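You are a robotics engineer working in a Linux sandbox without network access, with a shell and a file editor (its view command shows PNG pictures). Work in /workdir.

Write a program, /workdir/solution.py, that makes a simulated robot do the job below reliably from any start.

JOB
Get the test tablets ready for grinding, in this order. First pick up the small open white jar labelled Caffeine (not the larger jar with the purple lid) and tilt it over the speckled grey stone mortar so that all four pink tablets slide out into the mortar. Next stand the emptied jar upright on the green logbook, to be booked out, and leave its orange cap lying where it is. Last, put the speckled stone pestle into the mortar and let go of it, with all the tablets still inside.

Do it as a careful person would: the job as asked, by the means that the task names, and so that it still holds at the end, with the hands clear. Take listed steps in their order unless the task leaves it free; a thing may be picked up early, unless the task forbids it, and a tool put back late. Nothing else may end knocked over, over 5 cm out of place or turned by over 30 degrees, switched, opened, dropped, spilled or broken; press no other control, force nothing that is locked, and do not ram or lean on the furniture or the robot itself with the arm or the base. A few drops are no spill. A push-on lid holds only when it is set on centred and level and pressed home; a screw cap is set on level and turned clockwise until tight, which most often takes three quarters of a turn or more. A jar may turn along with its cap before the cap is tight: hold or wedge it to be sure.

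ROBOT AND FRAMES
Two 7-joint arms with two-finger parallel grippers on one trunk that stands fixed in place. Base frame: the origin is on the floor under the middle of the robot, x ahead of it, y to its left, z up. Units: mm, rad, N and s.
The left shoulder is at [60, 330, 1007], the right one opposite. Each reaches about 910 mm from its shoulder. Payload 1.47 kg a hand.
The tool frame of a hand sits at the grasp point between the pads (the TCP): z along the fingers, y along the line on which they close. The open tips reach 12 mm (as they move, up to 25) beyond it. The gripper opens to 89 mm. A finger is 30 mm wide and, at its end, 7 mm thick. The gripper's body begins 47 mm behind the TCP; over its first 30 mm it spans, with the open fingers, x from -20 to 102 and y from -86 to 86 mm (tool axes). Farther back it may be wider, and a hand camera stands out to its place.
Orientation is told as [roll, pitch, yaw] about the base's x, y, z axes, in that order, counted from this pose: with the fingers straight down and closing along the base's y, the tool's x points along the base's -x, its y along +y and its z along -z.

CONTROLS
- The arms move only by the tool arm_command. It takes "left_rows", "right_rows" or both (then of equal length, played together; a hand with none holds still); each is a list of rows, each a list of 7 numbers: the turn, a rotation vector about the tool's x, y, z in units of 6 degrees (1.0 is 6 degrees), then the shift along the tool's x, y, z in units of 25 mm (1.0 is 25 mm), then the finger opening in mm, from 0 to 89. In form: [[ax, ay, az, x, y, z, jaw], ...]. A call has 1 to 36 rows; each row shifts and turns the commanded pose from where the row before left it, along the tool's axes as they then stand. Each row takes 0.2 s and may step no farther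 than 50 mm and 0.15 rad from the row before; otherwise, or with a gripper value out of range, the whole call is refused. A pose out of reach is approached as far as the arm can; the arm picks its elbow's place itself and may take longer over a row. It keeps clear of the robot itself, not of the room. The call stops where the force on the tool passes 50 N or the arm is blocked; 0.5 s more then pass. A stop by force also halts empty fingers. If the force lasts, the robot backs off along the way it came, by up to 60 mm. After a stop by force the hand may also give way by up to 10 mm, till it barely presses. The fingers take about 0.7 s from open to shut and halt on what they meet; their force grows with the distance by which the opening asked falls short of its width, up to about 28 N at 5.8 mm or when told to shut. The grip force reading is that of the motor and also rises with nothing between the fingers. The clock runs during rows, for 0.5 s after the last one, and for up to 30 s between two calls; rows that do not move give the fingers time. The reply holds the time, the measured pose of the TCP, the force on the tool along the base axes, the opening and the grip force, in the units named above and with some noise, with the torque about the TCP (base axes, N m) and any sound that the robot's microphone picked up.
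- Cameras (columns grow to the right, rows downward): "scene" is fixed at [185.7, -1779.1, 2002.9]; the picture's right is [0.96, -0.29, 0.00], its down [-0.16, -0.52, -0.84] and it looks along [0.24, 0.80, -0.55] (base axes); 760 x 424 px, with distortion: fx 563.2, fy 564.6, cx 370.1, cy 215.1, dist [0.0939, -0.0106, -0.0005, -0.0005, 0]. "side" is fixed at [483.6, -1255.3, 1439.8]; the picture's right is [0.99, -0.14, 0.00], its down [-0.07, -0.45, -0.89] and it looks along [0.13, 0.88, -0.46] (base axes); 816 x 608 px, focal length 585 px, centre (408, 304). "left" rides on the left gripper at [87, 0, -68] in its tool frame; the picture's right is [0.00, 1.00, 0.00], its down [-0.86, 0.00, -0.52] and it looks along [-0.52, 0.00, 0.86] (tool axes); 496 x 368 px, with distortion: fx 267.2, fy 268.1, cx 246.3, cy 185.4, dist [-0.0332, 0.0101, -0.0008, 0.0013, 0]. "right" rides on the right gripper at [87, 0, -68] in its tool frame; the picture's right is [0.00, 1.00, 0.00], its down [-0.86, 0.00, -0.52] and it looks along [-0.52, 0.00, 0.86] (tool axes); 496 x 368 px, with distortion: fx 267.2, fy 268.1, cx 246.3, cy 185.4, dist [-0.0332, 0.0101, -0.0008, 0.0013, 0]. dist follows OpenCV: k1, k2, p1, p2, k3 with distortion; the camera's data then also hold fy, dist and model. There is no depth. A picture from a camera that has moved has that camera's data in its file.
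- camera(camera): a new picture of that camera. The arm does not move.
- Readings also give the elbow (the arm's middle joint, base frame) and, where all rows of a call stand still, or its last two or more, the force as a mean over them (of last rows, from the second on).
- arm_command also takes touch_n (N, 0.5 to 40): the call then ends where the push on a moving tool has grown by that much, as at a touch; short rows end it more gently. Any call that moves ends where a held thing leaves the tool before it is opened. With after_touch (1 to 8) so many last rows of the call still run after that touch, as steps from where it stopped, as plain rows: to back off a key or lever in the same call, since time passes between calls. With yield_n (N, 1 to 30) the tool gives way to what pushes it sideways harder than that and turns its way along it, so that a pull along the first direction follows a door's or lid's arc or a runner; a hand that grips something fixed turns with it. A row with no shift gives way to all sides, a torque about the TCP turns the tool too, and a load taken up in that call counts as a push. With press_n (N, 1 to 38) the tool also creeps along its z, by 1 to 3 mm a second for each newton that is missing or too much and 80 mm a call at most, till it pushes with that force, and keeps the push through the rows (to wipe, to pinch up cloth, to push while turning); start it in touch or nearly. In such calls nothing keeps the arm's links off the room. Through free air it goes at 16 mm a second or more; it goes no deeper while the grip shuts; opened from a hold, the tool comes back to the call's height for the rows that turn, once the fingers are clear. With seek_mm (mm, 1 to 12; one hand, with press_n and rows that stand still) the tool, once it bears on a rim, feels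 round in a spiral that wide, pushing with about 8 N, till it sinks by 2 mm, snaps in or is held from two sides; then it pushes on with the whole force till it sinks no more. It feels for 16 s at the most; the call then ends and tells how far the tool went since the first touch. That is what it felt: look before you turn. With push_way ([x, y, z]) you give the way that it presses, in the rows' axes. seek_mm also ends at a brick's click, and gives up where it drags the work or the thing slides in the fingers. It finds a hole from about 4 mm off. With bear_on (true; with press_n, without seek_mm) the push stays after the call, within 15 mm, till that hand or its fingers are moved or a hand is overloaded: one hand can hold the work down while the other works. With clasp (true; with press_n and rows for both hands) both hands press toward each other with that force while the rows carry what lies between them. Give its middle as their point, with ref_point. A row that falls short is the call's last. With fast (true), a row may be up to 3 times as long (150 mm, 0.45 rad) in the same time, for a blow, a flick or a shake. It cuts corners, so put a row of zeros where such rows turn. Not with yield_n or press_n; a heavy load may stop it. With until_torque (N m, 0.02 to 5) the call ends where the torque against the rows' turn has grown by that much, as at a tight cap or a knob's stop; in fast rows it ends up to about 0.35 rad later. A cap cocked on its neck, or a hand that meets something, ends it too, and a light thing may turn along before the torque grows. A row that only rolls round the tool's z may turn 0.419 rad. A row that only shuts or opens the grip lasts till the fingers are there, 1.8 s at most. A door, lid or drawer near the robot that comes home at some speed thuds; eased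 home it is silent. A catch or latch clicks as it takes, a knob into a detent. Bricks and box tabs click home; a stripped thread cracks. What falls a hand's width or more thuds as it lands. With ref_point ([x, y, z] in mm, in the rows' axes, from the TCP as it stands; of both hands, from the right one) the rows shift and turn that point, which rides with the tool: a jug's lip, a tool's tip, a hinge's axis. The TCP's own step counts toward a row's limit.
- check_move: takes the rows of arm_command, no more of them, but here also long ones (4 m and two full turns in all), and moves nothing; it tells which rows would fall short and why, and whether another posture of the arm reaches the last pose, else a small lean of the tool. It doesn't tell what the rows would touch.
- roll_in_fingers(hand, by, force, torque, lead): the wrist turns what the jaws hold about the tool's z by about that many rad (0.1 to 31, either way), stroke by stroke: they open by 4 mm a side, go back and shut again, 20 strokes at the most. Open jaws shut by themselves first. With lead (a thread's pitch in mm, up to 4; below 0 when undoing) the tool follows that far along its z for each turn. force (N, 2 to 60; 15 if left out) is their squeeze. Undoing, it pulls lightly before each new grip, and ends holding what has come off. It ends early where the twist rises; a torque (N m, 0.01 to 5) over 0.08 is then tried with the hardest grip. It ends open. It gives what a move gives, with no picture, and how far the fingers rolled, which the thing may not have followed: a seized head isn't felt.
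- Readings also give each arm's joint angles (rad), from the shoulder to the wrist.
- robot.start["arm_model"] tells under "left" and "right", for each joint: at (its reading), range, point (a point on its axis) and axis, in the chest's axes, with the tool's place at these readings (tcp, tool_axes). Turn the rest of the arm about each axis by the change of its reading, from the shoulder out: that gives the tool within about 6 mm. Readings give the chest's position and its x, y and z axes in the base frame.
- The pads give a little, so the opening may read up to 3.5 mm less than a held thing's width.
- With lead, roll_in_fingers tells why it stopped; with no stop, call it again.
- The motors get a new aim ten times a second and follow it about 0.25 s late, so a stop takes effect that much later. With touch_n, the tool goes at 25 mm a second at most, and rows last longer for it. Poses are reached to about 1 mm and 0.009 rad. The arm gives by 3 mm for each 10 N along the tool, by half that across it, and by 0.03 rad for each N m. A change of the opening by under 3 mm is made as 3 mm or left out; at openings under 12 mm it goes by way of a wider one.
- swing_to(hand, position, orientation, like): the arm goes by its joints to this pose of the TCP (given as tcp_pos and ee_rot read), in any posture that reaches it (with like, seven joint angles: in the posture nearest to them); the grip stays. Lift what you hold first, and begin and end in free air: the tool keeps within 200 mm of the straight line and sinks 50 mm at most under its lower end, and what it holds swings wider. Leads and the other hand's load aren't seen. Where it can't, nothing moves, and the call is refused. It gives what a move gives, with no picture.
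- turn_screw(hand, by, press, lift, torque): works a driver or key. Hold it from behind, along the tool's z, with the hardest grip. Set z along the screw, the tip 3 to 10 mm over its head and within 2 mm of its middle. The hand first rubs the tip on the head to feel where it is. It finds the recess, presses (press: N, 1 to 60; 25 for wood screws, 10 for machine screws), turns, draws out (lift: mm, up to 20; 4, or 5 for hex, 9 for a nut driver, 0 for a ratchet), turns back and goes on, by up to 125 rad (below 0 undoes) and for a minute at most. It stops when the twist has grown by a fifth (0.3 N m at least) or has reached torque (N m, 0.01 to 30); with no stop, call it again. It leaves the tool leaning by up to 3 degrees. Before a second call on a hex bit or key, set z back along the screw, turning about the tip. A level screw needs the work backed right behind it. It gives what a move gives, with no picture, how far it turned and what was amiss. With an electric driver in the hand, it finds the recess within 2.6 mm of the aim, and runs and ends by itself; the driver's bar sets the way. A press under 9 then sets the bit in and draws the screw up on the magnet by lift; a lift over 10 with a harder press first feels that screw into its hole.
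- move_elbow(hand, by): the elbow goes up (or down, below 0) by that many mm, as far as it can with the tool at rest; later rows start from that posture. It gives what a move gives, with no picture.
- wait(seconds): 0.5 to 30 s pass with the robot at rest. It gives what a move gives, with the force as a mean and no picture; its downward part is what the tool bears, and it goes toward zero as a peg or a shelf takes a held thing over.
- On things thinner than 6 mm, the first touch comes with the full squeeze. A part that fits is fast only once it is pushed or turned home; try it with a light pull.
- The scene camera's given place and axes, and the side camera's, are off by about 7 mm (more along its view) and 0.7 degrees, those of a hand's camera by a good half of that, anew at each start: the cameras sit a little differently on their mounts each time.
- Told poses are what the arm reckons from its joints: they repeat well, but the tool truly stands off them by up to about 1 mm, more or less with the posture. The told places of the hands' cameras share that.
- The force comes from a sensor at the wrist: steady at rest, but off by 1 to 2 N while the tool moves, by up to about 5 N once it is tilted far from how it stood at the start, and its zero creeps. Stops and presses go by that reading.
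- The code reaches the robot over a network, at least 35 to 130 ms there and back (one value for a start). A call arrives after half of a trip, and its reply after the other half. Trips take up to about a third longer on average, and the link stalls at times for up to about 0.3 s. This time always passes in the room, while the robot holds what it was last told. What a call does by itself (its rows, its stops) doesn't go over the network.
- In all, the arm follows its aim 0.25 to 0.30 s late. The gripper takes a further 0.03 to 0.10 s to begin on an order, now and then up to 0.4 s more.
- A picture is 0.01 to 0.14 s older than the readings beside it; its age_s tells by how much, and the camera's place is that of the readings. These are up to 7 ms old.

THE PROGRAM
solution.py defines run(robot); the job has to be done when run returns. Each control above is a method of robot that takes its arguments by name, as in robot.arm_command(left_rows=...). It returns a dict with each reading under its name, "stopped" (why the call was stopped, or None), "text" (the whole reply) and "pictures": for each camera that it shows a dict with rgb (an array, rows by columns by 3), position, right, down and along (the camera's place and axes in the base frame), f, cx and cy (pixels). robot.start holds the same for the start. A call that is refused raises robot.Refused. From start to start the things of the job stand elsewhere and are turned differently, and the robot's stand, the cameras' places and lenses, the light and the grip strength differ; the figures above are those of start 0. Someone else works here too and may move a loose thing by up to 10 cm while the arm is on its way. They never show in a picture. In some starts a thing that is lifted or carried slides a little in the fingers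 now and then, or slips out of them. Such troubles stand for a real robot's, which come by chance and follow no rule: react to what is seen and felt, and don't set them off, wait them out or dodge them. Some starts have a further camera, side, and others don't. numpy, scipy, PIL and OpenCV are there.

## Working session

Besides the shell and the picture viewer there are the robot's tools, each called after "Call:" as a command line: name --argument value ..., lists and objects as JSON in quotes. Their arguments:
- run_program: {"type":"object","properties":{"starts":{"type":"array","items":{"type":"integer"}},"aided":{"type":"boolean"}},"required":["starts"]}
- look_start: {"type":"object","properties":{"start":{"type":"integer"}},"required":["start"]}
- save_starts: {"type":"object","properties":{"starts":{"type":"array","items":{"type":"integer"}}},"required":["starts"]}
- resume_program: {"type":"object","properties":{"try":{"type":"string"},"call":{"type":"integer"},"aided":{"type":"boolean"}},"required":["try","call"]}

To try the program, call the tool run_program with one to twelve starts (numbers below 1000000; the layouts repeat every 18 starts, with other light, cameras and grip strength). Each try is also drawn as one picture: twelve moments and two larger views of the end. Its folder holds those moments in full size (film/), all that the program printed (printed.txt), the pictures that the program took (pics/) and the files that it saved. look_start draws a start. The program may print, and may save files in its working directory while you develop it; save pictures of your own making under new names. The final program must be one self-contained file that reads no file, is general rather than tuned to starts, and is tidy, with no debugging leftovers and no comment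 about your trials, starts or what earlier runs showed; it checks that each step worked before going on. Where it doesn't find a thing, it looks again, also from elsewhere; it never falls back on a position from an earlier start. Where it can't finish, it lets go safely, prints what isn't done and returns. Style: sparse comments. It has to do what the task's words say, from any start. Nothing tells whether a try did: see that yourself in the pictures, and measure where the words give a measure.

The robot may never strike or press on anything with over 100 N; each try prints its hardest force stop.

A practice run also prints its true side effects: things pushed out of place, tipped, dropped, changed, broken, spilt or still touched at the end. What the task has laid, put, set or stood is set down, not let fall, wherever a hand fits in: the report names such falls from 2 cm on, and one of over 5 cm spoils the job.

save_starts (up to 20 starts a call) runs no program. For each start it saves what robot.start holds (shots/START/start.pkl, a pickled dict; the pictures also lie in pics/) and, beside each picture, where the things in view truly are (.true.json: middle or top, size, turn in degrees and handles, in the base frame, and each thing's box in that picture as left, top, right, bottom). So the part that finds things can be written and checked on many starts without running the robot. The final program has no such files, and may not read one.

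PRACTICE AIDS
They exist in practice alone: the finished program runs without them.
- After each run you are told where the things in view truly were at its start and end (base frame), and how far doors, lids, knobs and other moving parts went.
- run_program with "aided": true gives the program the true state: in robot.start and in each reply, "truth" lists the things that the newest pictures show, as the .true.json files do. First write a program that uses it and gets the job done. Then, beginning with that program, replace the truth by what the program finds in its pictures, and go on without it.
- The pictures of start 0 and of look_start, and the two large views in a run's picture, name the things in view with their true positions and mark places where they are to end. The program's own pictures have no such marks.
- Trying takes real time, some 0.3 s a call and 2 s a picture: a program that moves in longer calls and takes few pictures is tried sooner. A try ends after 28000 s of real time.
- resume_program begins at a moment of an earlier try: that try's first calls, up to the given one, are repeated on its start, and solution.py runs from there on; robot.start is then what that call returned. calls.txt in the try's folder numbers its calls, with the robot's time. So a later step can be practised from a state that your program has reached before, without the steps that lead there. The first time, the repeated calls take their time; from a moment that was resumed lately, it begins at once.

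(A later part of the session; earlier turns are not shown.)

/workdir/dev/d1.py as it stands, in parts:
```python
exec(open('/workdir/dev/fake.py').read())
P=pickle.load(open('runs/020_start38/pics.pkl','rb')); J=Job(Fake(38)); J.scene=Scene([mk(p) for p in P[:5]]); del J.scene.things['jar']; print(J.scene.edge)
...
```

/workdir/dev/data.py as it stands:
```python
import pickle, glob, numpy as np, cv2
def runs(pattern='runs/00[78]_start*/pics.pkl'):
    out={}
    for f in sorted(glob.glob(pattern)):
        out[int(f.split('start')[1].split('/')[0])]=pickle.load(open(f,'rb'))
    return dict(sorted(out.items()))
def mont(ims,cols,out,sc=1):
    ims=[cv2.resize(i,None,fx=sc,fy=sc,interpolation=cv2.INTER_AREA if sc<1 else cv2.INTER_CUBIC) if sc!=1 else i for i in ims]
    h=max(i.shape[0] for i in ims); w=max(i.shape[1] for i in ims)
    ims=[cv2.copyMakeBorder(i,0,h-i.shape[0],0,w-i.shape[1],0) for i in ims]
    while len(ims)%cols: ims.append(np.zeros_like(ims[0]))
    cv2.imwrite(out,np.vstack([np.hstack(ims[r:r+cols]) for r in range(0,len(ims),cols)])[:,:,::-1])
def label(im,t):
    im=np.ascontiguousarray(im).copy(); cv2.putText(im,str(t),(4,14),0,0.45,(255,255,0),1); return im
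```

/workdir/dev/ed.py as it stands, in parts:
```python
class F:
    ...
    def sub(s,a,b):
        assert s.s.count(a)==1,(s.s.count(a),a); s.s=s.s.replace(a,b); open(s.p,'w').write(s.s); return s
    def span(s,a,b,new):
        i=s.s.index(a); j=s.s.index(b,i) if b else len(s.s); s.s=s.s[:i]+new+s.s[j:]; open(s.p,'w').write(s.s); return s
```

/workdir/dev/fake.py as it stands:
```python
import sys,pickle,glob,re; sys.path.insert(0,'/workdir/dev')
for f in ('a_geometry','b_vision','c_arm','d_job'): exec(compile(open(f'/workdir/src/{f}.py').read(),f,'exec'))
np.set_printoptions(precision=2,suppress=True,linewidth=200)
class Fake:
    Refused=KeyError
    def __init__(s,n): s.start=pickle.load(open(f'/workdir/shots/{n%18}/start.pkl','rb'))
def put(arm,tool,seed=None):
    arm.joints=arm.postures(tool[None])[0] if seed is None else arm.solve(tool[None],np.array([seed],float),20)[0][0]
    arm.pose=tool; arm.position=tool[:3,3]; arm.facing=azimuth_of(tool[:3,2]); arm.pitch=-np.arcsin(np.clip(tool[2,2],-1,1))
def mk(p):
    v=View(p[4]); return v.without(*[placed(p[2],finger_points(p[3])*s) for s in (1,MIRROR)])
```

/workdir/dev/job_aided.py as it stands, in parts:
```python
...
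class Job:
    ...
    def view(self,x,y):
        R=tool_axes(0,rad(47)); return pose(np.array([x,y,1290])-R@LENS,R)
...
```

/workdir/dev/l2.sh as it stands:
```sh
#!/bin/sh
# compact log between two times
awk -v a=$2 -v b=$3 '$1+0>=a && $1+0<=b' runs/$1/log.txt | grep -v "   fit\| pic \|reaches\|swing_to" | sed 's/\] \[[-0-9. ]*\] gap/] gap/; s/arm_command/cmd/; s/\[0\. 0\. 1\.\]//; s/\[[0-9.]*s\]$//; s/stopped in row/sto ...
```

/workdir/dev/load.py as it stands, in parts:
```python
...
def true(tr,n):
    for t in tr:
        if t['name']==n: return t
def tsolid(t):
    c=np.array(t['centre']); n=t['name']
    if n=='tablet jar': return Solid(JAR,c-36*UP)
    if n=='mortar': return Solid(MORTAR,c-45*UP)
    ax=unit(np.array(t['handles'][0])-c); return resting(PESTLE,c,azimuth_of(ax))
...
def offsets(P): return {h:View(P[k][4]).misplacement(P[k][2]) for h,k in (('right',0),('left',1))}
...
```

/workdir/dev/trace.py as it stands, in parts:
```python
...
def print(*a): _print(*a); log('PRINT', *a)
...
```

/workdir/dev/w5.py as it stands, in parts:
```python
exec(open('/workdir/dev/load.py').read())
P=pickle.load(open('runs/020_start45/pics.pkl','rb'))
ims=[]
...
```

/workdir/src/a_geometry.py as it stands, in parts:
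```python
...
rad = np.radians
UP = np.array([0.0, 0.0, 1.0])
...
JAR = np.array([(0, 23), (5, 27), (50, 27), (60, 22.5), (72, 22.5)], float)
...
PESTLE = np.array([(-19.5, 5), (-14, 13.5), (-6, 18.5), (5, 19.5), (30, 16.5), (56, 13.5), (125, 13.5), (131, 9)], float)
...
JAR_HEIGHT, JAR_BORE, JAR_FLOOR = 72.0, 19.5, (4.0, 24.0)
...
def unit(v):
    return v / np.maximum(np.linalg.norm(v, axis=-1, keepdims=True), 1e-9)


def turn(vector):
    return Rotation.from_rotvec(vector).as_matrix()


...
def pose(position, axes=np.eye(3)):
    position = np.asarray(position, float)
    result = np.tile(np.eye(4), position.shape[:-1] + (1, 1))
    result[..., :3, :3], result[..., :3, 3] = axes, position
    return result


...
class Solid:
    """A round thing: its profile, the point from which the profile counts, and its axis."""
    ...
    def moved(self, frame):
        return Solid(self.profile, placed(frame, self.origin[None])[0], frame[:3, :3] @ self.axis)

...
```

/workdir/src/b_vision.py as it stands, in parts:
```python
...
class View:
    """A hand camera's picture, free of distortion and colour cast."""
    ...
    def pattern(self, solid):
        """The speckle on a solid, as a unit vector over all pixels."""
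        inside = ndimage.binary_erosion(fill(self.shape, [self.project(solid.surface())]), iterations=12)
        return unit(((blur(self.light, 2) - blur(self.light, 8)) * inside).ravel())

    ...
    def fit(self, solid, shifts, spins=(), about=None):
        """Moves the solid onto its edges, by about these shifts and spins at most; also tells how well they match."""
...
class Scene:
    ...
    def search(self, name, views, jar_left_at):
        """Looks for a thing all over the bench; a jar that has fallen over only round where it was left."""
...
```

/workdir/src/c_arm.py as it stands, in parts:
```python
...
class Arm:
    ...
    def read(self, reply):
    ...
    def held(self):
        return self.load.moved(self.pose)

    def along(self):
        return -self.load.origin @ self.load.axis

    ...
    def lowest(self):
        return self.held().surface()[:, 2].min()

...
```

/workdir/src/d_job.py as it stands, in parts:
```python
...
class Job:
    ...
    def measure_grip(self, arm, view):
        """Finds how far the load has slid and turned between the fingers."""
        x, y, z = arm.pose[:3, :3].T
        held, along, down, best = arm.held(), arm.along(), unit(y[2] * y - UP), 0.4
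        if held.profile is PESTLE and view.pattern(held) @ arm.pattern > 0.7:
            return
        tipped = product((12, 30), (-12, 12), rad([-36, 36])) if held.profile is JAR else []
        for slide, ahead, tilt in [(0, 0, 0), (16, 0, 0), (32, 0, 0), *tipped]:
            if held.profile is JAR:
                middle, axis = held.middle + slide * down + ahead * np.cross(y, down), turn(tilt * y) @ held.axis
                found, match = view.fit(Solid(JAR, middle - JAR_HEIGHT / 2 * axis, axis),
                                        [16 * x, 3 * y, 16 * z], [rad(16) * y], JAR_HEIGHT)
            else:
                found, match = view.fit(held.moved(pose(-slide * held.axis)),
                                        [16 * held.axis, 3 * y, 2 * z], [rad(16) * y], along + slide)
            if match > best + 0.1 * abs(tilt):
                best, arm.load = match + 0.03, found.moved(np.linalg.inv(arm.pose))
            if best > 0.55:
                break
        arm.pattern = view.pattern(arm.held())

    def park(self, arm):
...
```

View /workdir/runs/023_start51/film.png

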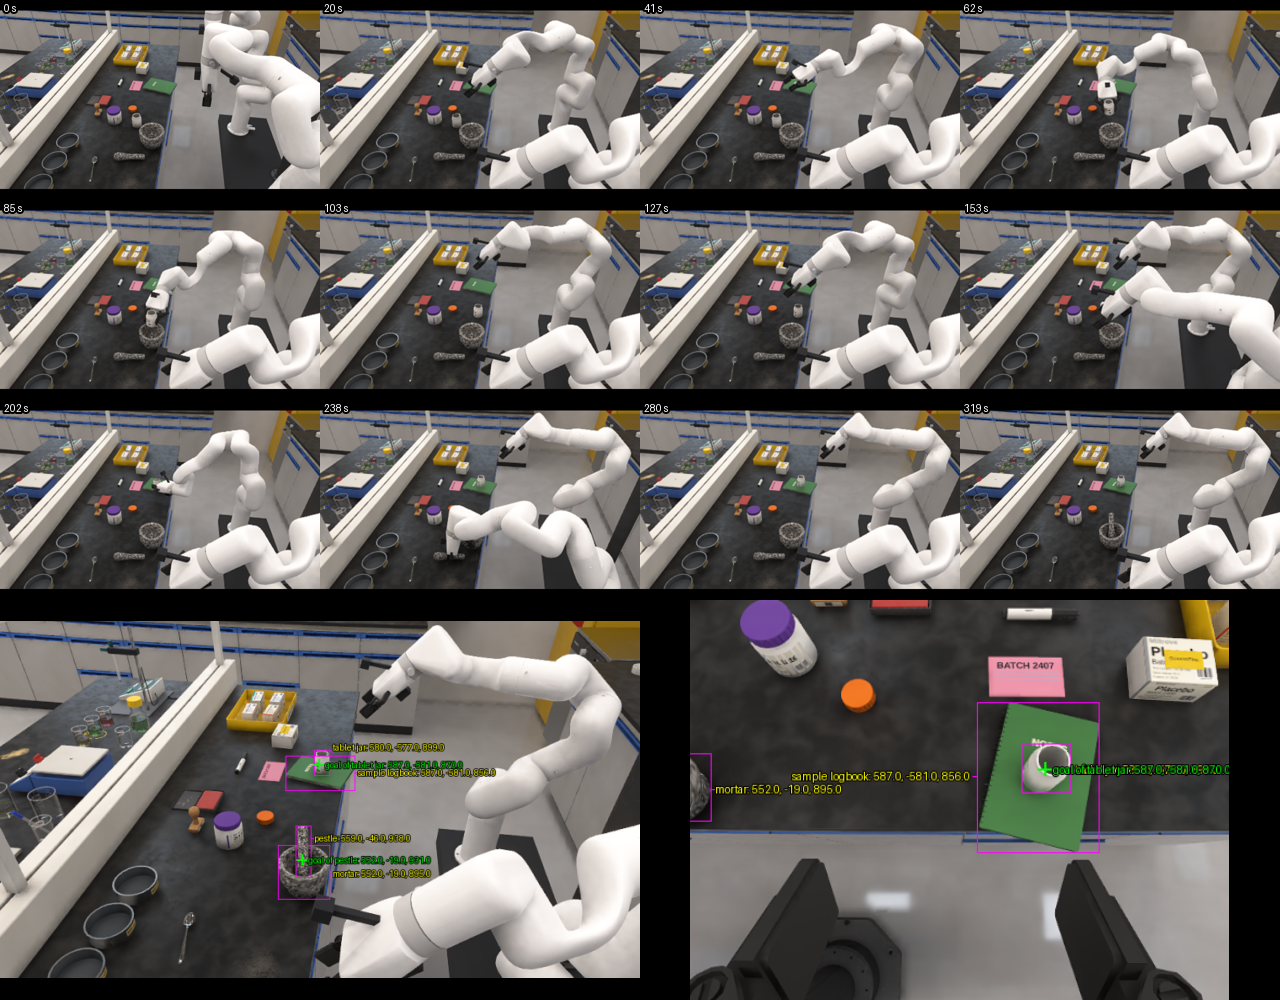

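Call:
run_program --starts '[58,59,60,61,62,63,64,65,66,67,68,69]' --aided true

```text
start 58: the program ran to its end; ended at 189 s after 118 calls; force stops 0; side effects: none; picture: runs/024_start58/film.png
truly, at the start (base frame, mm): tablet jar middle [548.0, 10.0, 886.0], turned -150.0 degrees; mortar middle [675.0, 187.0, 895.0], turned -159.0 degrees; sample logbook middle [681.0, -364.0, 856.0], turned -18.0 degrees; pestle middle [619.0, 412.0, 869.0], turned 19.0 degrees
truly, at the end (base frame, mm): tablet jar middle [678.0, -366.0, 899.0], turned 171.0 degrees; mortar middle [675.0, 187.0, 895.0], turned -159.0 degrees; tablet middle [691.0, 185.0, 877.0], turned 174.0 degrees; tablet middle [691.0, 214.0, 881.0], turned 178.0 degrees; tablet middle [702.0, 200.0, 882.0], turned -77.0 degrees; tablet middle [670.0, 160.0, 877.0], turned 94.0 degrees; sample logbook middle [681.0, -364.0, 856.0], turned -18.0 degrees; pestle middle [686.0, 167.0, 935.0], turned 129.0 degrees; bench towel middle [629.0, 678.0, 851.0], its own corners [[508.0, 829.0, 852.0], [517.0, 531.0, 852.0], [740.0, 531.0, 851.0], [732.0, 829.0, 851.0]], 100% lying open
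truly, parts that move: prep bench fourth drawer slides from 0 (shut) to 380 (open) mm: 0 at the start, 0 to 0 on the way, 0 at the end; prep bench fifth drawer slides from 0 (shut) to 380 (open) mm: 0 at the start, 0 to 0 on the way, 0 at the end; prep bench third top drawer slides from 0 (shut) to 380 (open) mm: 0 at the start, 0 to 0 on the way, 0 at the end; prep bench third medium drawer slides from 0 (shut) to 380 (open) mm: 0 at the start, 0 to 0 on the way, 0 at the end
Done.

start 59: the program ran to its end; ended at 642 s after 327 calls; force stops 0; side effects: pestle was dropped, not set down; pestle was let fall 8 cm into its place; picture: runs/024_start59/film.png
truly, at the start (base frame, mm): tablet jar middle [580.0, -206.0, 886.0], turned 168.0 degrees; mortar middle [722.0, 33.0, 895.0], turned -13.0 degrees; sample logbook middle [648.0, -490.0, 856.0], turned 171.0 degrees; pestle middle [706.0, 316.0, 869.0], turned 162.0 degrees
truly, at the end (base frame, mm): tablet jar middle [643.0, -489.0, 899.0], turned 132.0 degrees; mortar middle [722.0, 33.0, 895.0], turned -13.0 degrees; tablet middle [729.0, 21.0, 877.0], turned -126.0 degrees; tablet middle [737.0, 55.0, 877.0], turned 143.0 degrees; tablet middle [713.0, 13.0, 882.0], turned -141.0 degrees; tablet middle [698.0, 42.0, 877.0], turned -30.0 degrees; sample logbook middle [648.0, -490.0, 856.0], turned 171.0 degrees; pestle middle [803.0, 118.0, 869.0], turned 114.0 degrees
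truly, parts that move: prep bench fifth drawer slides from 0 (shut) to 380 (open) mm: 0 at the start, 0 to 0 on the way, 0 at the end; prep bench fourth drawer slides from 0 (shut) to 380 (open) mm: 0 at the start, 0 to 0 on the way, 0 at the end; prep bench sixth top drawer slides from 0 (shut) to 380 (open) mm: 0 at the start, 0 to 0 on the way, 0 at the end; prep bench third top drawer slides from 0 (shut) to 380 (open) mm: 0 at the start, 0 to 0 on the way, 0 at the end
Setback: the load slipped down and has landed.
Setback: the load slipped out of the fingers.
Setback: the load slipped out of the fingers.
Setback: the left hand cannot get at the pestle.
Setback: the left hand cannot get at the pestle.
Setback: the left hand cannot get at the pestle.
Setback: the left hand cannot get at the pestle.
Setback: the left hand cannot get at the pestle.
Setback: the left hand cannot get at the pestle.
Setback: the left hand cannot get at the pestle.
Setback: the left hand cannot get at the pestle.
Setback: the left hand cannot get at the pestle.
Setback: the left hand cannot get at the pestle.
Setback: the left hand cannot get at the pestle.
Not done: the pestle is not in the mortar.

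start 60: the program ran to its end; ended at 174 s after 95 calls; force stops 0; side effects: none; picture: runs/024_start60/film.png
truly, at the start (base frame, mm): tablet jar middle [690.0, -18.0, 886.0], turned -9.0 degrees; mortar middle [642.0, 111.0, 895.0], turned 107.0 degrees; sample logbook middle [792.0, -319.0, 856.0], turned -3.0 degrees; pestle middle [640.0, 308.0, 869.0], turned -66.0 degrees
truly, at the end (base frame, mm): tablet jar middle [789.0, -323.0, 899.0], turned -36.0 degrees; mortar middle [642.0, 111.0, 895.0], turned 107.0 degrees; tablet middle [614.0, 126.0, 882.0], turned 67.0 degrees; tablet middle [641.0, 140.0, 881.0], turned -83.0 degrees; tablet middle [627.0, 135.0, 881.0], turned -36.0 degrees; sample logbook middle [792.0, -319.0, 856.0], turned -3.0 degrees; pestle middle [651.0, 83.0, 939.0], turned 102.0 degrees
truly, parts that move: prep bench fifth drawer slides from 0 (shut) to 380 (open) mm: 0 at the start, 0 to 0 on the way, 0 at the end; prep bench fourth drawer slides from 0 (shut) to 380 (open) mm: 0 at the start, 0 to 0 on the way, 0 at the end; prep bench third top drawer slides from 0 (shut) to 380 (open) mm: 0 at the start, 0 to 0 on the way, 0 at the end
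Done.

start 61: the program ran to its end; ended at 190 s after 112 calls; force stops 0; side effects: none; picture: runs/024_start61/film.png
truly, at the start (base frame, mm): tablet jar middle [587.0, -296.0, 886.0], turned -111.0 degrees; mortar middle [636.0, -57.0, 895.0], turned 145.0 degrees; sample logbook middle [576.0, -476.0, 856.0], turned -168.0 degrees; pestle middle [589.0, 221.0, 869.0], turned -140.0 degrees; sampling spoon middle [798.0, 130.0, 857.0], turned -80.0 degrees
truly, at the end (base frame, mm): tablet jar middle [572.0, -474.0, 899.0], turned -112.0 degrees; mortar middle [636.0, -57.0, 895.0], turned 145.0 degrees; tablet middle [641.0, -35.0, 882.0], turned -103.0 degrees; sample logbook middle [576.0, -476.0, 856.0], turned -168.0 degrees; pestle middle [647.0, -75.0, 933.0], turned 133.0 degrees; bench towel middle [629.0, 628.0, 851.0], its own corners [[508.0, 779.0, 852.0], [517.0, 481.0, 852.0], [740.0, 481.0, 851.0], [732.0, 779.0, 851.0]], 100% lying open; tablet jar cap middle [720.0, -360.0, 858.0], turned -90.0 degrees
Done.

start 62: the program ran to its end; ended at 187 s after 116 calls; force stops 0; side effects: none; picture: runs/024_start62/film.png
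truly, at the start (base frame, mm): tablet jar middle [582.0, -350.0, 886.0], turned -69.0 degrees; mortar middle [612.0, -57.0, 895.0], turned -50.0 degrees; sample logbook middle [639.0, -570.0, 856.0], turned 68.0 degrees; pestle middle [613.0, 301.0, 869.0], turned 101.0 degrees
truly, at the end (base frame, mm): tablet jar middle [635.0, -564.0, 899.0], turned -72.0 degrees; mortar middle [612.0, -57.0, 895.0], turned -50.0 degrees; tablet middle [639.0, -46.0, 877.0], turned 25.0 degrees; tablet middle [631.0, -33.0, 877.0], turned 175.0 degrees; tablet middle [641.0, -61.0, 877.0], turned 65.0 degrees; tablet middle [616.0, -29.0, 877.0], turned -1.0 degrees; sample logbook middle [639.0, -570.0, 856.0], turned 68.0 degrees; pestle middle [606.0, -86.0, 939.0], turned 74.0 degrees; bench towel middle [679.0, 628.0, 851.0], its own corners [[558.0, 779.0, 852.0], [567.0, 481.0, 852.0], [790.0, 482.0, 851.0], [782.0, 779.0, 851.0]], 100% lying open
truly, parts that move: prep bench fifth drawer slides from 0 (shut) to 380 (open) mm: 0 at the start, 0 to 0 on the way, 0 at the end; prep bench fourth drawer slides from 0 (shut) to 380 (open) mm: 0 at the start, 0 to 0 on the way, 0 at the end; prep bench sixth top drawer slides from 0 (shut) to 380 (open) mm: 0 at the start, 0 to 0 on the way, 0 at the end; prep bench third top drawer slides from 0 (shut) to 380 (open) mm: 0 at the start, 0 to 0 on the way, 0 at the end
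The jar is empty; 3 tablets can be told apart in the mortar.
Done.

start 63: the program ran to its end; ended at 191 s after 125 calls; force stops 0; side effects: none; picture: runs/024_start63/film.png
truly, at the start (base frame, mm): tablet jar middle [713.0, -197.0, 886.0], turned 52.0 degrees; mortar middle [725.0, 14.0, 895.0], turned 78.0 degrees; sample logbook middle [690.0, -548.0, 856.0], turned 46.0 degrees; pestle middle [757.0, 405.0, 869.0], turned -147.0 degrees
truly, at the end (base frame, mm): tablet jar middle [689.0, -545.0, 899.0], turned 38.0 degrees; mortar middle [725.0, 14.0, 895.0], turned 79.0 degrees; tablet middle [698.0, 6.0, 877.0], turned -107.0 degrees; tablet middle [739.0, 37.0, 882.0], turned -58.0 degrees; tablet middle [714.0, -3.0, 877.0], turned -81.0 degrees; sample logbook middle [690.0, -548.0, 856.0], turned 46.0 degrees; pestle middle [743.0, -7.0, 933.0], turned 123.0 degrees
truly, parts that move: prep bench fifth drawer slides from 0 (shut) to 380 (open) mm: 0 at the start, 0 to 0 on the way, 0 at the end; prep bench fourth drawer slides from 0 (shut) to 380 (open) mm: 0 at the start, 0 to 0 on the way, 0 at the end; prep bench sixth top drawer slides from 0 (shut) to 380 (open) mm: 0 at the start, 0 to 0 on the way, 0 at the end; prep bench sixth medium drawer slides from 0 (shut) to 380 (open) mm: 0 at the start, 0 to 0 on the way, 0 at the end; prep bench third top drawer slides from 0 (shut) to 380 (open) mm: 0 at the start, 0 to 0 on the way, 0 at the end
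Done.

start 64: the program ran to its end; ended at 220 s after 122 calls; force stops 0; side effects: none; picture: runs/024_start64/film.png
truly, at the start (base frame, mm): tablet jar middle [604.0, -158.0, 886.0], turned 97.0 degrees; mortar middle [614.0, -14.0, 895.0], turned 107.0 degrees; tablet middle [604.0, -146.0, 857.0], turned 92.0 degrees; tablet middle [591.0, -158.0, 857.0], turned 132.0 degrees; tablet middle [604.0, -171.0, 857.0], turned 172.0 degrees; tablet middle [616.0, -158.0, 857.0], turned -148.0 degrees; sample logbook middle [631.0, -453.0, 856.0], turned 93.0 degrees; pestle middle [731.0, 250.0, 869.0], turned -46.0 degrees
truly, at the end (base frame, mm): tablet jar middle [635.0, -450.0, 899.0], turned 71.0 degrees; mortar middle [614.0, -14.0, 895.0], turned 107.0 degrees; tablet middle [643.0, -7.0, 882.0], turned -56.0 degrees; tablet middle [630.0, 2.0, 877.0], turned -175.0 degrees; sample logbook middle [631.0, -453.0, 856.0], turned 93.0 degrees; pestle middle [621.0, -32.0, 936.0], turned 123.0 degrees
Setback: the load slipped down and has landed.
Done.

start 65: the program ran to its end; ended at 188 s after 118 calls; force stops 0; side effects: none; picture: runs/024_start65/film.png
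truly, at the start (base frame, mm): tablet jar middle [814.0, -438.0, 886.0], turned -114.0 degrees; mortar middle [672.0, -14.0, 895.0], turned -177.0 degrees; sample logbook middle [636.0, -528.0, 856.0], turned -172.0 degrees; pestle middle [641.0, 232.0, 869.0], turned -122.0 degrees
truly, at the end (base frame, mm): tablet jar middle [633.0, -526.0, 899.0], turned -110.0 degrees; mortar middle [672.0, -14.0, 895.0], turned -177.0 degrees; tablet middle [647.0, -1.0, 881.0], turned -72.0 degrees; tablet middle [696.0, 4.0, 882.0], turned 106.0 degrees; sample logbook middle [636.0, -528.0, 856.0], turned -172.0 degrees; pestle middle [685.0, -40.0, 939.0], turned 117.0 degrees
truly, parts that move: prep bench fifth drawer slides from 0 (shut) to 380 (open) mm: 0 at the start, 0 to 0 on the way, 0 at the end; prep bench sixth top drawer slides from 0 (shut) to 380 (open) mm: 0 at the start, 0 to 0 on the way, 0 at the end; prep bench fourth drawer slides from 0 (shut) to 380 (open) mm: 0 at the start, 0 to 0 on the way, 0 at the end; prep bench sixth medium drawer slides from 0 (shut) to 380 (open) mm: 0 at the start, 0 to 0 on the way, 0 at the end
Done.

start 66: the program ran to its end; ended at 182 s after 106 calls; force stops 0; side effects: none; picture: runs/024_start66/film.png
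truly, at the start (base frame, mm): tablet jar middle [851.0, -112.0, 886.0], turned -101.0 degrees; mortar middle [632.0, 107.0, 895.0], turned 173.0 degrees; sample logbook middle [734.0, -382.0, 856.0], turned 76.0 degrees; pestle middle [718.0, 360.0, 869.0], turned 175.0 degrees
truly, at the end (base frame, mm): tablet jar middle [734.0, -380.0, 899.0], turned -109.0 degrees; mortar middle [632.0, 107.0, 895.0], turned 173.0 degrees; tablet middle [660.0, 99.0, 877.0], turned -131.0 degrees; tablet middle [624.0, 135.0, 877.0], turned 17.0 degrees; sample logbook middle [734.0, -382.0, 856.0], turned 76.0 degrees; pestle middle [634.0, 80.0, 938.0], turned 98.0 degrees
truly, parts that move: prep bench fifth drawer slides from 0 (shut) to 380 (open) mm: 0 at the start, 0 to 0 on the way, 0 at the end; prep bench fourth drawer slides from 0 (shut) to 380 (open) mm: 0 at the start, 0 to 0 on the way, 0 at the end; prep bench sixth top drawer slides from 0 (shut) to 380 (open) mm: 0 at the start, 0 to 0 on the way, 0 at the end; prep bench third top drawer slides from 0 (shut) to 380 (open) mm: 0 at the start, 0 to 0 on the way, 0 at the end
Done.

start 67: the program ran to its end; ended at 184 s after 104 calls; force stops 0; side effects: none; picture: runs/024_start67/film.png
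truly, at the start (base frame, mm): tablet jar middle [848.0, -276.0, 886.0], turned 136.0 degrees; mortar middle [646.0, -23.0, 895.0], turned 82.0 degrees; sample logbook middle [642.0, -513.0, 856.0], turned -97.0 degrees; pestle middle [695.0, 137.0, 869.0], turned -122.0 degrees
truly, at the end (base frame, mm): tablet jar middle [640.0, -515.0, 899.0], turned 160.0 degrees; mortar middle [646.0, -23.0, 895.0], turned 82.0 degrees; tablet middle [622.0, -18.0, 877.0], turned 18.0 degrees; tablet middle [676.0, -25.0, 881.0], turned -130.0 degrees; tablet middle [670.0, -13.0, 877.0], turned 30.0 degrees; tablet middle [635.0, -39.0, 877.0], turned 78.0 degrees; sample logbook middle [642.0, -513.0, 856.0], turned -97.0 degrees; pestle middle [653.0, -43.0, 935.0], turned 101.0 degrees
truly, parts that move: prep bench fifth drawer slides from 0 (shut) to 380 (open) mm: 0 at the start, 0 to 0 on the way, 0 at the end; prep bench fourth drawer slides from 0 (shut) to 380 (open) mm: 0 at the start, 0 to 0 on the way, 0 at the end; prep bench sixth top drawer slides from 0 (shut) to 380 (open) mm: 0 at the start, 0 to 0 on the way, 0 at the end
Done.

start 68: the program ran to its end; ended at 172 s after 99 calls; force stops 0; side effects: none; picture: runs/024_start68/film.png
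truly, at the start (base frame, mm): tablet jar middle [574.0, -242.0, 886.0], turned -156.0 degrees; mortar middle [671.0, -46.0, 895.0], turned 6.0 degrees; sample logbook middle [639.0, -468.0, 856.0], turned -20.0 degrees; pestle middle [631.0, 161.0, 869.0], turned -72.0 degrees
truly, at the end (base frame, mm): tablet jar middle [639.0, -469.0, 899.0], turned -155.0 degrees; mortar middle [671.0, -46.0, 895.0], turned 6.0 degrees; tablet middle [700.0, -46.0, 877.0], turned -12.0 degrees; tablet middle [679.0, -16.0, 877.0], turned 33.0 degrees; sample logbook middle [639.0, -468.0, 856.0], turned -21.0 degrees; pestle middle [689.0, -68.0, 939.0], turned 124.0 degrees; bench towel middle [679.0, 628.0, 851.0], its own corners [[558.0, 779.0, 852.0], [567.0, 481.0, 852.0], [790.0, 482.0, 851.0], [782.0, 779.0, 851.0]], 100% lying open
truly, parts that move: prep bench fifth drawer slides from 0 (shut) to 380 (open) mm: 0 at the start, 0 to 0 on the way, 0 at the end; prep bench fourth drawer slides from 0 (shut) to 380 (open) mm: 0 at the start, 0 to 0 on the way, 0 at the end; prep bench sixth top drawer slides from 0 (shut) to 380 (open) mm: 0 at the start, 0 to 0 on the way, 0 at the end
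Done.

start 69: the program ran to its end; ended at 180 s after 114 calls; force stops 0; side effects: none; picture: runs/024_start69/film.png
truly, at the start (base frame, mm): tablet jar middle [662.0, -150.0, 886.0], turned 76.0 degrees; mortar middle [552.0, -19.0, 895.0], turned 4.0 degrees; sample logbook middle [587.0, -581.0, 856.0], turned -104.0 degrees; pestle middle [644.0, 98.0, 869.0], turned 10.0 degrees
truly, at the end (base frame, mm): tablet jar middle [589.0, -583.0, 899.0], turned 61.0 degrees; mortar middle [552.0, -19.0, 895.0], turned 4.0 degrees; tablet middle [583.0, -14.0, 882.0], turned -91.0 degrees; tablet middle [581.0, -32.0, 882.0], turned -104.0 degrees; tablet middle [527.0, -29.0, 877.0], turned 119.0 degrees; sample logbook middle [587.0, -581.0, 856.0], turned -104.0 degrees; pestle middle [548.0, -42.0, 935.0], turned 82.0 degrees; bench towel middle [629.0, 678.0, 851.0], its own corners [[508.0, 829.0, 852.0], [517.0, 531.0, 852.0], [740.0, 531.0, 851.0], [732.0, 829.0, 851.0]], 100% lying open
Done.
```

```bash
cd /workdir && awk '/pick_up|put_pestle/ && !s {s=$1} END{}' runs/024_start59/log.txt; grep -n "PRINT" runs/024_start59/log.txt | head -4; dev/l2.sh 024_start59 150 330 150 | grep -v "line_up\|find_book" | awk '/ L |PRINT|survey|rate/' | head -60
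```

```text
127: 113.3 PRINT Setback: the load slipped down and has landed.
235: 208.4 PRINT Setback: the load slipped out of the fingers.
278: 266.2 PRINT Setback: the load slipped out of the fingers.
298: 303.5 PRINT Setback: the left hand cannot get at the pestle.
 158.8 rate 85 finite 50 min 0.3
 188.8 #117 cmd L 1 [ 433 450 1181.] gap 52.1 F [0.5, -0.8, 0.0] 
 188.8 rate 60 finite 11 min 1.0
 192.9 #120 cmd L 2 [ 702 318 1070.] gap 52.1 F [0.2, -0.8, -0.3] 
 192.9 drift L pestle -> 0.42 S([705 316 867.] [ 0.95 -0.31 -0.04])TRUE [706, 316, 869.0] 0 
 194.6 #122 cmd L 4 [704 316 951.] gap 52.1 F [-0.1, -0.6, 0.6] 
 194.6 drift L pestle 0.35 -> 0.96 S([705 315 867.] [ 0.95 -0.31 -0.04])TRUE [706, 316, 869.0] 0 
 198.6 #124 cmd L 3 [709 315 878.] gap 52.1 F [-0.2, -0.6, 0.2] 
 198.6 drift L pestle 0.30 -> 0.21 S([706 315 867.] [ 0.95 -0.31 -0.04])TRUE [706, 316, 869.0] 0 
 200.7 #126 cmd L 1 [709 315 878.] gap 28.3 F [-1.3, -1.2, 0.3] 
 202.0 #128 cmd L 3 [709 315 896.] gap 27.6 F [-0.7, -0.8, 2.1] 
 202.0 grip L along 57 pitch -21 rise -14 mid [705 315 883.]  TRUE [705, 317, 869.0] 0 
 202.0 rate 370 finite 98 min 1.4
 208.4 #131 cmd L 23 [750 209 926.] gap 0.0 F [0.3, -1, 0.6] stop 14 (left hand): the held thing left the tool; the commanded pose 
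 208.4 PRINT Setback: the load slipped out of the fingers.
 210.6 #132 cmd L 8 [ 720 238 1129.] gap 0.0 F [0, -0.6, 0.2] 
 213.0 #134 cmd L 1 [ 720 238 1129.] gap 88.7 F [-0.1, -0.5, 0.3] 
 229.6 survey big jar [ 848 -128 892.] cap [ 768 -246 858.] mortar [720 32 895.] jar [ 642 -489 899.] pestle [754 226 867.][ 0.8 -0.6 -0 ] edge 548.0 
 246.0 #147 cmd L 1 [ 433 450 1181.] gap 52.1 F [0.5, -0.9, 0.5] 
 246.0 rate 60 finite 3 min 5.4
 250.2 #150 cmd L 2 [ 735 212 1073.] gap 52.1 F [-0.3, -0.2, -0.2] 
 250.2 drift L pestle -> 1.34 S([752 226 867.] [ 0.78 -0.63 -0.04])TRUE [752, 226, 869.0] 0 
 252.1 #152 cmd L 4 [739 214 955.] gap 52.1 F [-0.3, -0.9, 0.3] 
 252.1 drift L pestle 0.35 -> 0.67 S([751 226 867.] [ 0.78 -0.63 -0.04])TRUE [752, 226, 869.0] 0 
 255.9 #154 cmd L 3 [752 219 882.] gap 52.1 F [-0.2, -0.7, 0.6] 
 255.9 drift L pestle 0.30 -> 0.56 S([752 225 867.] [ 0.78 -0.63 -0.04])TRUE [752, 226, 869.0] 0 
 257.4 #156 cmd L 1 [752 219 882.] gap 28.3 F [-1.3, -1.4, 0.2] 
 258.6 #158 cmd L 2 [752 220 898.] gap 28.3 F [-0.6, -0.3, -2.9] 
 258.6 grip L along 59 pitch -10 rise -3 mid [751 226 882.]  TRUE [752, 226, 884.0] 0 
 258.6 rate 370 finite 94 min 1.5
 266.2 #161 cmd L 22 [ 761 164 1038.] gap 0.0 F [1.7, -0.9, 0.5] stop 22 (left hand): the held thing left the tool; the commanded pose 
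 266.2 PRINT Setback: the load slipped out of the fingers.
 268.4 #162 cmd L 7 [ 728 240 1195.] gap 0.0 F [1.5, -0.1, 0.0] 
 270.6 #164 cmd L 1 [ 728 240 1195.] gap 88.7 F [1.3, -0.4, -0.2] 
 284.7 survey big jar [ 848 -128 892.] cap [ 768 -246 858.] mortar [721 31 895.] jar [ 642 -489 899.] pestle [802 118 867.][ 0.4 -0.9 -0 ] edge 548.0 
 303.5 #177 cmd L 1 [ 433 450 1181.] gap 52.1 F [0.5, -0.8, 0.5] 
 303.5 rate 12 finite 0 min inf
 303.5 PRINT Setback: the L hand cannot get at the pestle.
 305.4 #179 cmd L 1 [ 433 450 1181.] gap 88.7 F [0.6, -0.7, 0.8] 
 321.5 survey big jar [ 848 -128 892.] cap [ 768 -246 858.] mortar [719 31 895.] jar [ 642 -489 899.] pestle [802 118 867.][ 0.4 -0.9 -0 ] edge 548.0 
```

```bash
cd /workdir && grep -H "measure_grip left" runs/02[234]_*/log.txt | python3 -c "
import sys,re,numpy as np
for l in sys.stdin:
    m=re.search(r'mid \[(.*?)\].*TRUE \[(.*?)\] (\S+)',l)
    if not m: print('no truth',l[5:20]); continue
    a=np.array(m[1].split(),float); b=np.array(m[2].split(','),float)
    if np.linalg.norm(a-b)>5.5: print(l[5:16],l.split(':')[1].split()[0],re.search('along.*?mid',l)[0],a,b,m[3])
"; grep -B8 "202.0 measure_grip" runs/024_start59/log.txt | cut -c1-100; grep -B6 "239.2 measure_grip" runs/023_start51/log.txt | cut -c1-100
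```

```text
022_start53 185.7 along 64 pitch 8 rise 62 mid [ 571.  130. 1038.] [ 571.  130. 1044.] 64
023_start51 239.2 along 116 pitch 31 rise 20 mid [693. 105. 870.] [645.  96. 869.] 18
024_start59 202.0 along 57 pitch -21 rise -14 mid [705. 315. 883.] [705. 317. 869.] 0
 198.6 drift left pestle 0.30 -> 0.21 S([706. 315. 867.] [ 0.95 -0.31 -0.04])TRUE [706.0, 316.0, 869
 200.7 #126 arm_command left 1 [709. 315. 878.] [-0.   0.6  0.   1.5  0.   0.9 -0.3] gap 28.3 F [-1.
 200.7 #127 pic 49 left put_pestle/pick_up
 202.0 #128 arm_command left 3 [709. 315. 896.] [-0.   0.6  0.   1.5  0.   1.  -0.3] gap 27.6 F [-0.
 202.0 #129 pic 50 left put_pestle/pick_up
 202.0    fit 0.41
 202.0    fit 0.38
 202.0    fit 0.36
 202.0 measure_grip left . -> None along 57 pitch -21 rise -14 mid [705. 315. 883.] err [-1.  1. -3.
 237.9 #141 pic 51 left put_pestle/pick_up
 239.2 #142 arm_command left 2 [639.  96. 896.] [ 0.4  0.5 -0.   1.7 -0.1  0.9 -2.5] gap 25.2 F [0.1
 239.2 #143 pic 52 left put_pestle/pick_up
 239.2    fit 0.37
 239.2    fit 0.32
 239.2    fit 0.40
 239.2 measure_grip left . -> None along 116 pitch 31 rise 20 mid [693. 105. 870.] err [-6. -3. -1.]
```

```bash
cd /workdir && cp -r src dev/src_v24 && python3 - <<'E'
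exec(open('/workdir/dev/ed.py').read())
F('d').span('''        held, along, down, best = arm.held()''','''        arm.pattern = view.pattern(arm.held())
''','''        held, down, best = arm.held(), unit(y[2] * y - UP), 0.4
        if held.profile is JAR:
            shifts, pivot = [16 * x, 3 * y, 16 * z], JAR_HEIGHT
            guesses = [(slide * down, 0) for slide in (0, 16, 32)]
            guesses += product([slide * down + ahead * np.cross(y, down) for slide in (12, 30) for ahead in (-12, 12)],
                               rad([-36, 36]))
        elif view.pattern(held) @ arm.pattern > 0.7:
            return
        else:
            shifts, pivot = [16 * held.axis, 3 * y, 3 * z], arm.along()
            guesses = [(slide * down, 0) for slide in (0, 9, 18, 27)] + [(-32 * held.axis, 0)]
        for shift, tilt in guesses:
            axes = turn(tilt * y)
            guess = held.moved(pose(held.middle + shift - axes @ held.middle, axes))
            found, match = view.fit(guess, shifts, [rad(16) * y], pivot)
            if match > best + 0.1 * abs(tilt):
                best, arm.load = match + 0.03, found.moved(np.linalg.inv(arm.pose))
            if best > 0.55:
                break
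''')
E
sed -n '/def measure_grip/,/def park/p' src/d_job.py; cat dev/ed.py
```

```text
    def measure_grip(self, arm, view):
        """Finds how far the load has slid and turned between the fingers."""
        x, y, z = arm.pose[:3, :3].T
        held, down, best = arm.held(), unit(y[2] * y - UP), 0.4
        if held.profile is JAR:
            shifts, pivot = [16 * x, 3 * y, 16 * z], JAR_HEIGHT
            guesses = [(slide * down, 0) for slide in (0, 16, 32)]
            guesses += product([slide * down + ahead * np.cross(y, down) for slide in (12, 30) for ahead in (-12, 12)],
                               rad([-36, 36]))
        elif view.pattern(held) @ arm.pattern > 0.7:
            return
        else:
            shifts, pivot = [16 * held.axis, 3 * y, 3 * z], arm.along()
            guesses = [(slide * down, 0) for slide in (0, 9, 18, 27)] + [(-32 * held.axis, 0)]
        for shift, tilt in guesses:
            axes = turn(tilt * y)
            guess = held.moved(pose(held.middle + shift - axes @ held.middle, axes))
            found, match = view.fit(guess, shifts, [rad(16) * y], pivot)
            if match > best + 0.1 * abs(tilt):
                best, arm.load = match + 0.03, found.moved(np.linalg.inv(arm.pose))
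            if best > 0.55:
                break
        arm.pattern = view.pattern(arm.held())

    def park(self, arm):
class F:
    def __init__(s,n): s.p='/workdir/src/'+{'a':'a_geometry','b':'b_vision','c':'c_arm','d':'d_job'}[n]+'.py'; s.s=open(s.p).read()
    def sub(s,a,b):
        assert s.s.count(a)==1,(s.s.count(a),a); s.s=s.s.replace(a,b); open(s.p,'w').write(s.s); return s
    def span(s,a,b,new):
        i=s.s.index(a); j=s.s.index(b,i) if b else len(s.s); s.s=s.s[:i]+new+s.s[j:]; open(s.p,'w').write(s.s); return s
```

```bash
cd /workdir && python3 - <<'E'
exec(open('/workdir/dev/ed.py').read())
F('d').sub("shifts, pivot = [16 * x, 3 * y, 16 * z], JAR_HEIGHT","shifts = [16 * x, 3 * y, 16 * z]")
F('d').sub("shifts, pivot = [16 * held.axis, 3 * y, 3 * z], arm.along()","shifts = [16 * held.axis, 3 * y, 3 * z]")
F('d').sub("""            found, match = view.fit(guess, shifts, [rad(16) * y], pivot)
""","""            pivot = JAR_HEIGHT if held.profile is JAR else (arm.position - guess.origin) @ guess.axis
            found, match = view.fit(guess, shifts, [rad(16) * y], pivot)
""")
E
cat > dev/p1.py <<'E'
exec(open('/workdir/dev/load.py').read()); mk_=mk
exec(open('/workdir/dev/fake.py').read())
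def tp(t):
    c=np.array(t['centre']); ax=unit(np.array(t['handles'][0])-c); return c,ax
for d in sys.argv[1:]:
    P=pickle.load(open('runs/'+d+'/pics.pkl','rb')); off=offsets(P); J=Job(Fake(0)); A=J.left; A.load=None; out=[]
    for i,p in enumerate(P):
        if p[1]!='left' or p[3]>35: A.load=None; continue
        put(A,p[2]); A.gap=p[3]; v=View(p[4],p[2][:3,:3]@off['left']); t=true(p[5],'pestle')
        if A.load is None:
            s=tsolid(t).moved(np.linalg.inv(p[2])); A.load=Solid(PESTLE,s.origin*[1,0,1],s.axis*[1,0,1]); A.pattern=v.pattern(A.held()); continue
        same=v.pattern(A.held())@A.pattern
        J.measure_grip(A,v); h=A.held()
        out.append(f"{i}:{same:.1f} e{np.linalg.norm(h.middle-t['centre']):.0f} low{A.lowest()-850:.0f}")
    print(d,*out,sep=' | ')
E
python3 dev/p1.py 023_start51 024_start59 022_start51 022_start57 022_start53 020_start47 024_start64 2>&1 | tail -12
```

```text
023_start51 | 52:0.0 e5 low-6 | 62:1.0 e2 low16 | 63:0.8 e3 low112 | 64:0.8 e2 low112 | 65:0.2 e3 low120
024_start59 | 50:0.0 e2 low3 | 60:1.0 e2 low15
022_start51 | 45:0.5 e3 low12 | 60:1.0 e2 low16 | 61:0.9 e2 low112 | 62:0.9 e2 low112 | 63:0.9 e2 low122
022_start57 | 33:1.0 e3 low15 | 43:0.9 e2 low15 | 44:0.8 e1 low112 | 45:0.8 e1 low112 | 46:0.2 e5 low112
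022_start53 | 44:1.0 e3 low14 | 45:0.9 e3 low116 | 46:0.9 e3 low116 | 47:0.9 e2 low124
020_start47 | 42:1.0 e3 low15 | 43:0.9 e2 low118 | 44:0.9 e2 low118 | 45:0.9 e3 low129 | 46:0.9 e2 low139 | 47:0.3 e5 low89 | 48:0.2 e4 low84 | 49:0.4 e5 low81 | 50:0.9 e5 low33 | 51:0.0 e8 low43 | 52:1.0 e8 low27
024_start64 | 41:1.0 e3 low16 | 42:0.1 e2 low108 | 43:1.0 e2 low108 | 44:0.9 e3 low125
```

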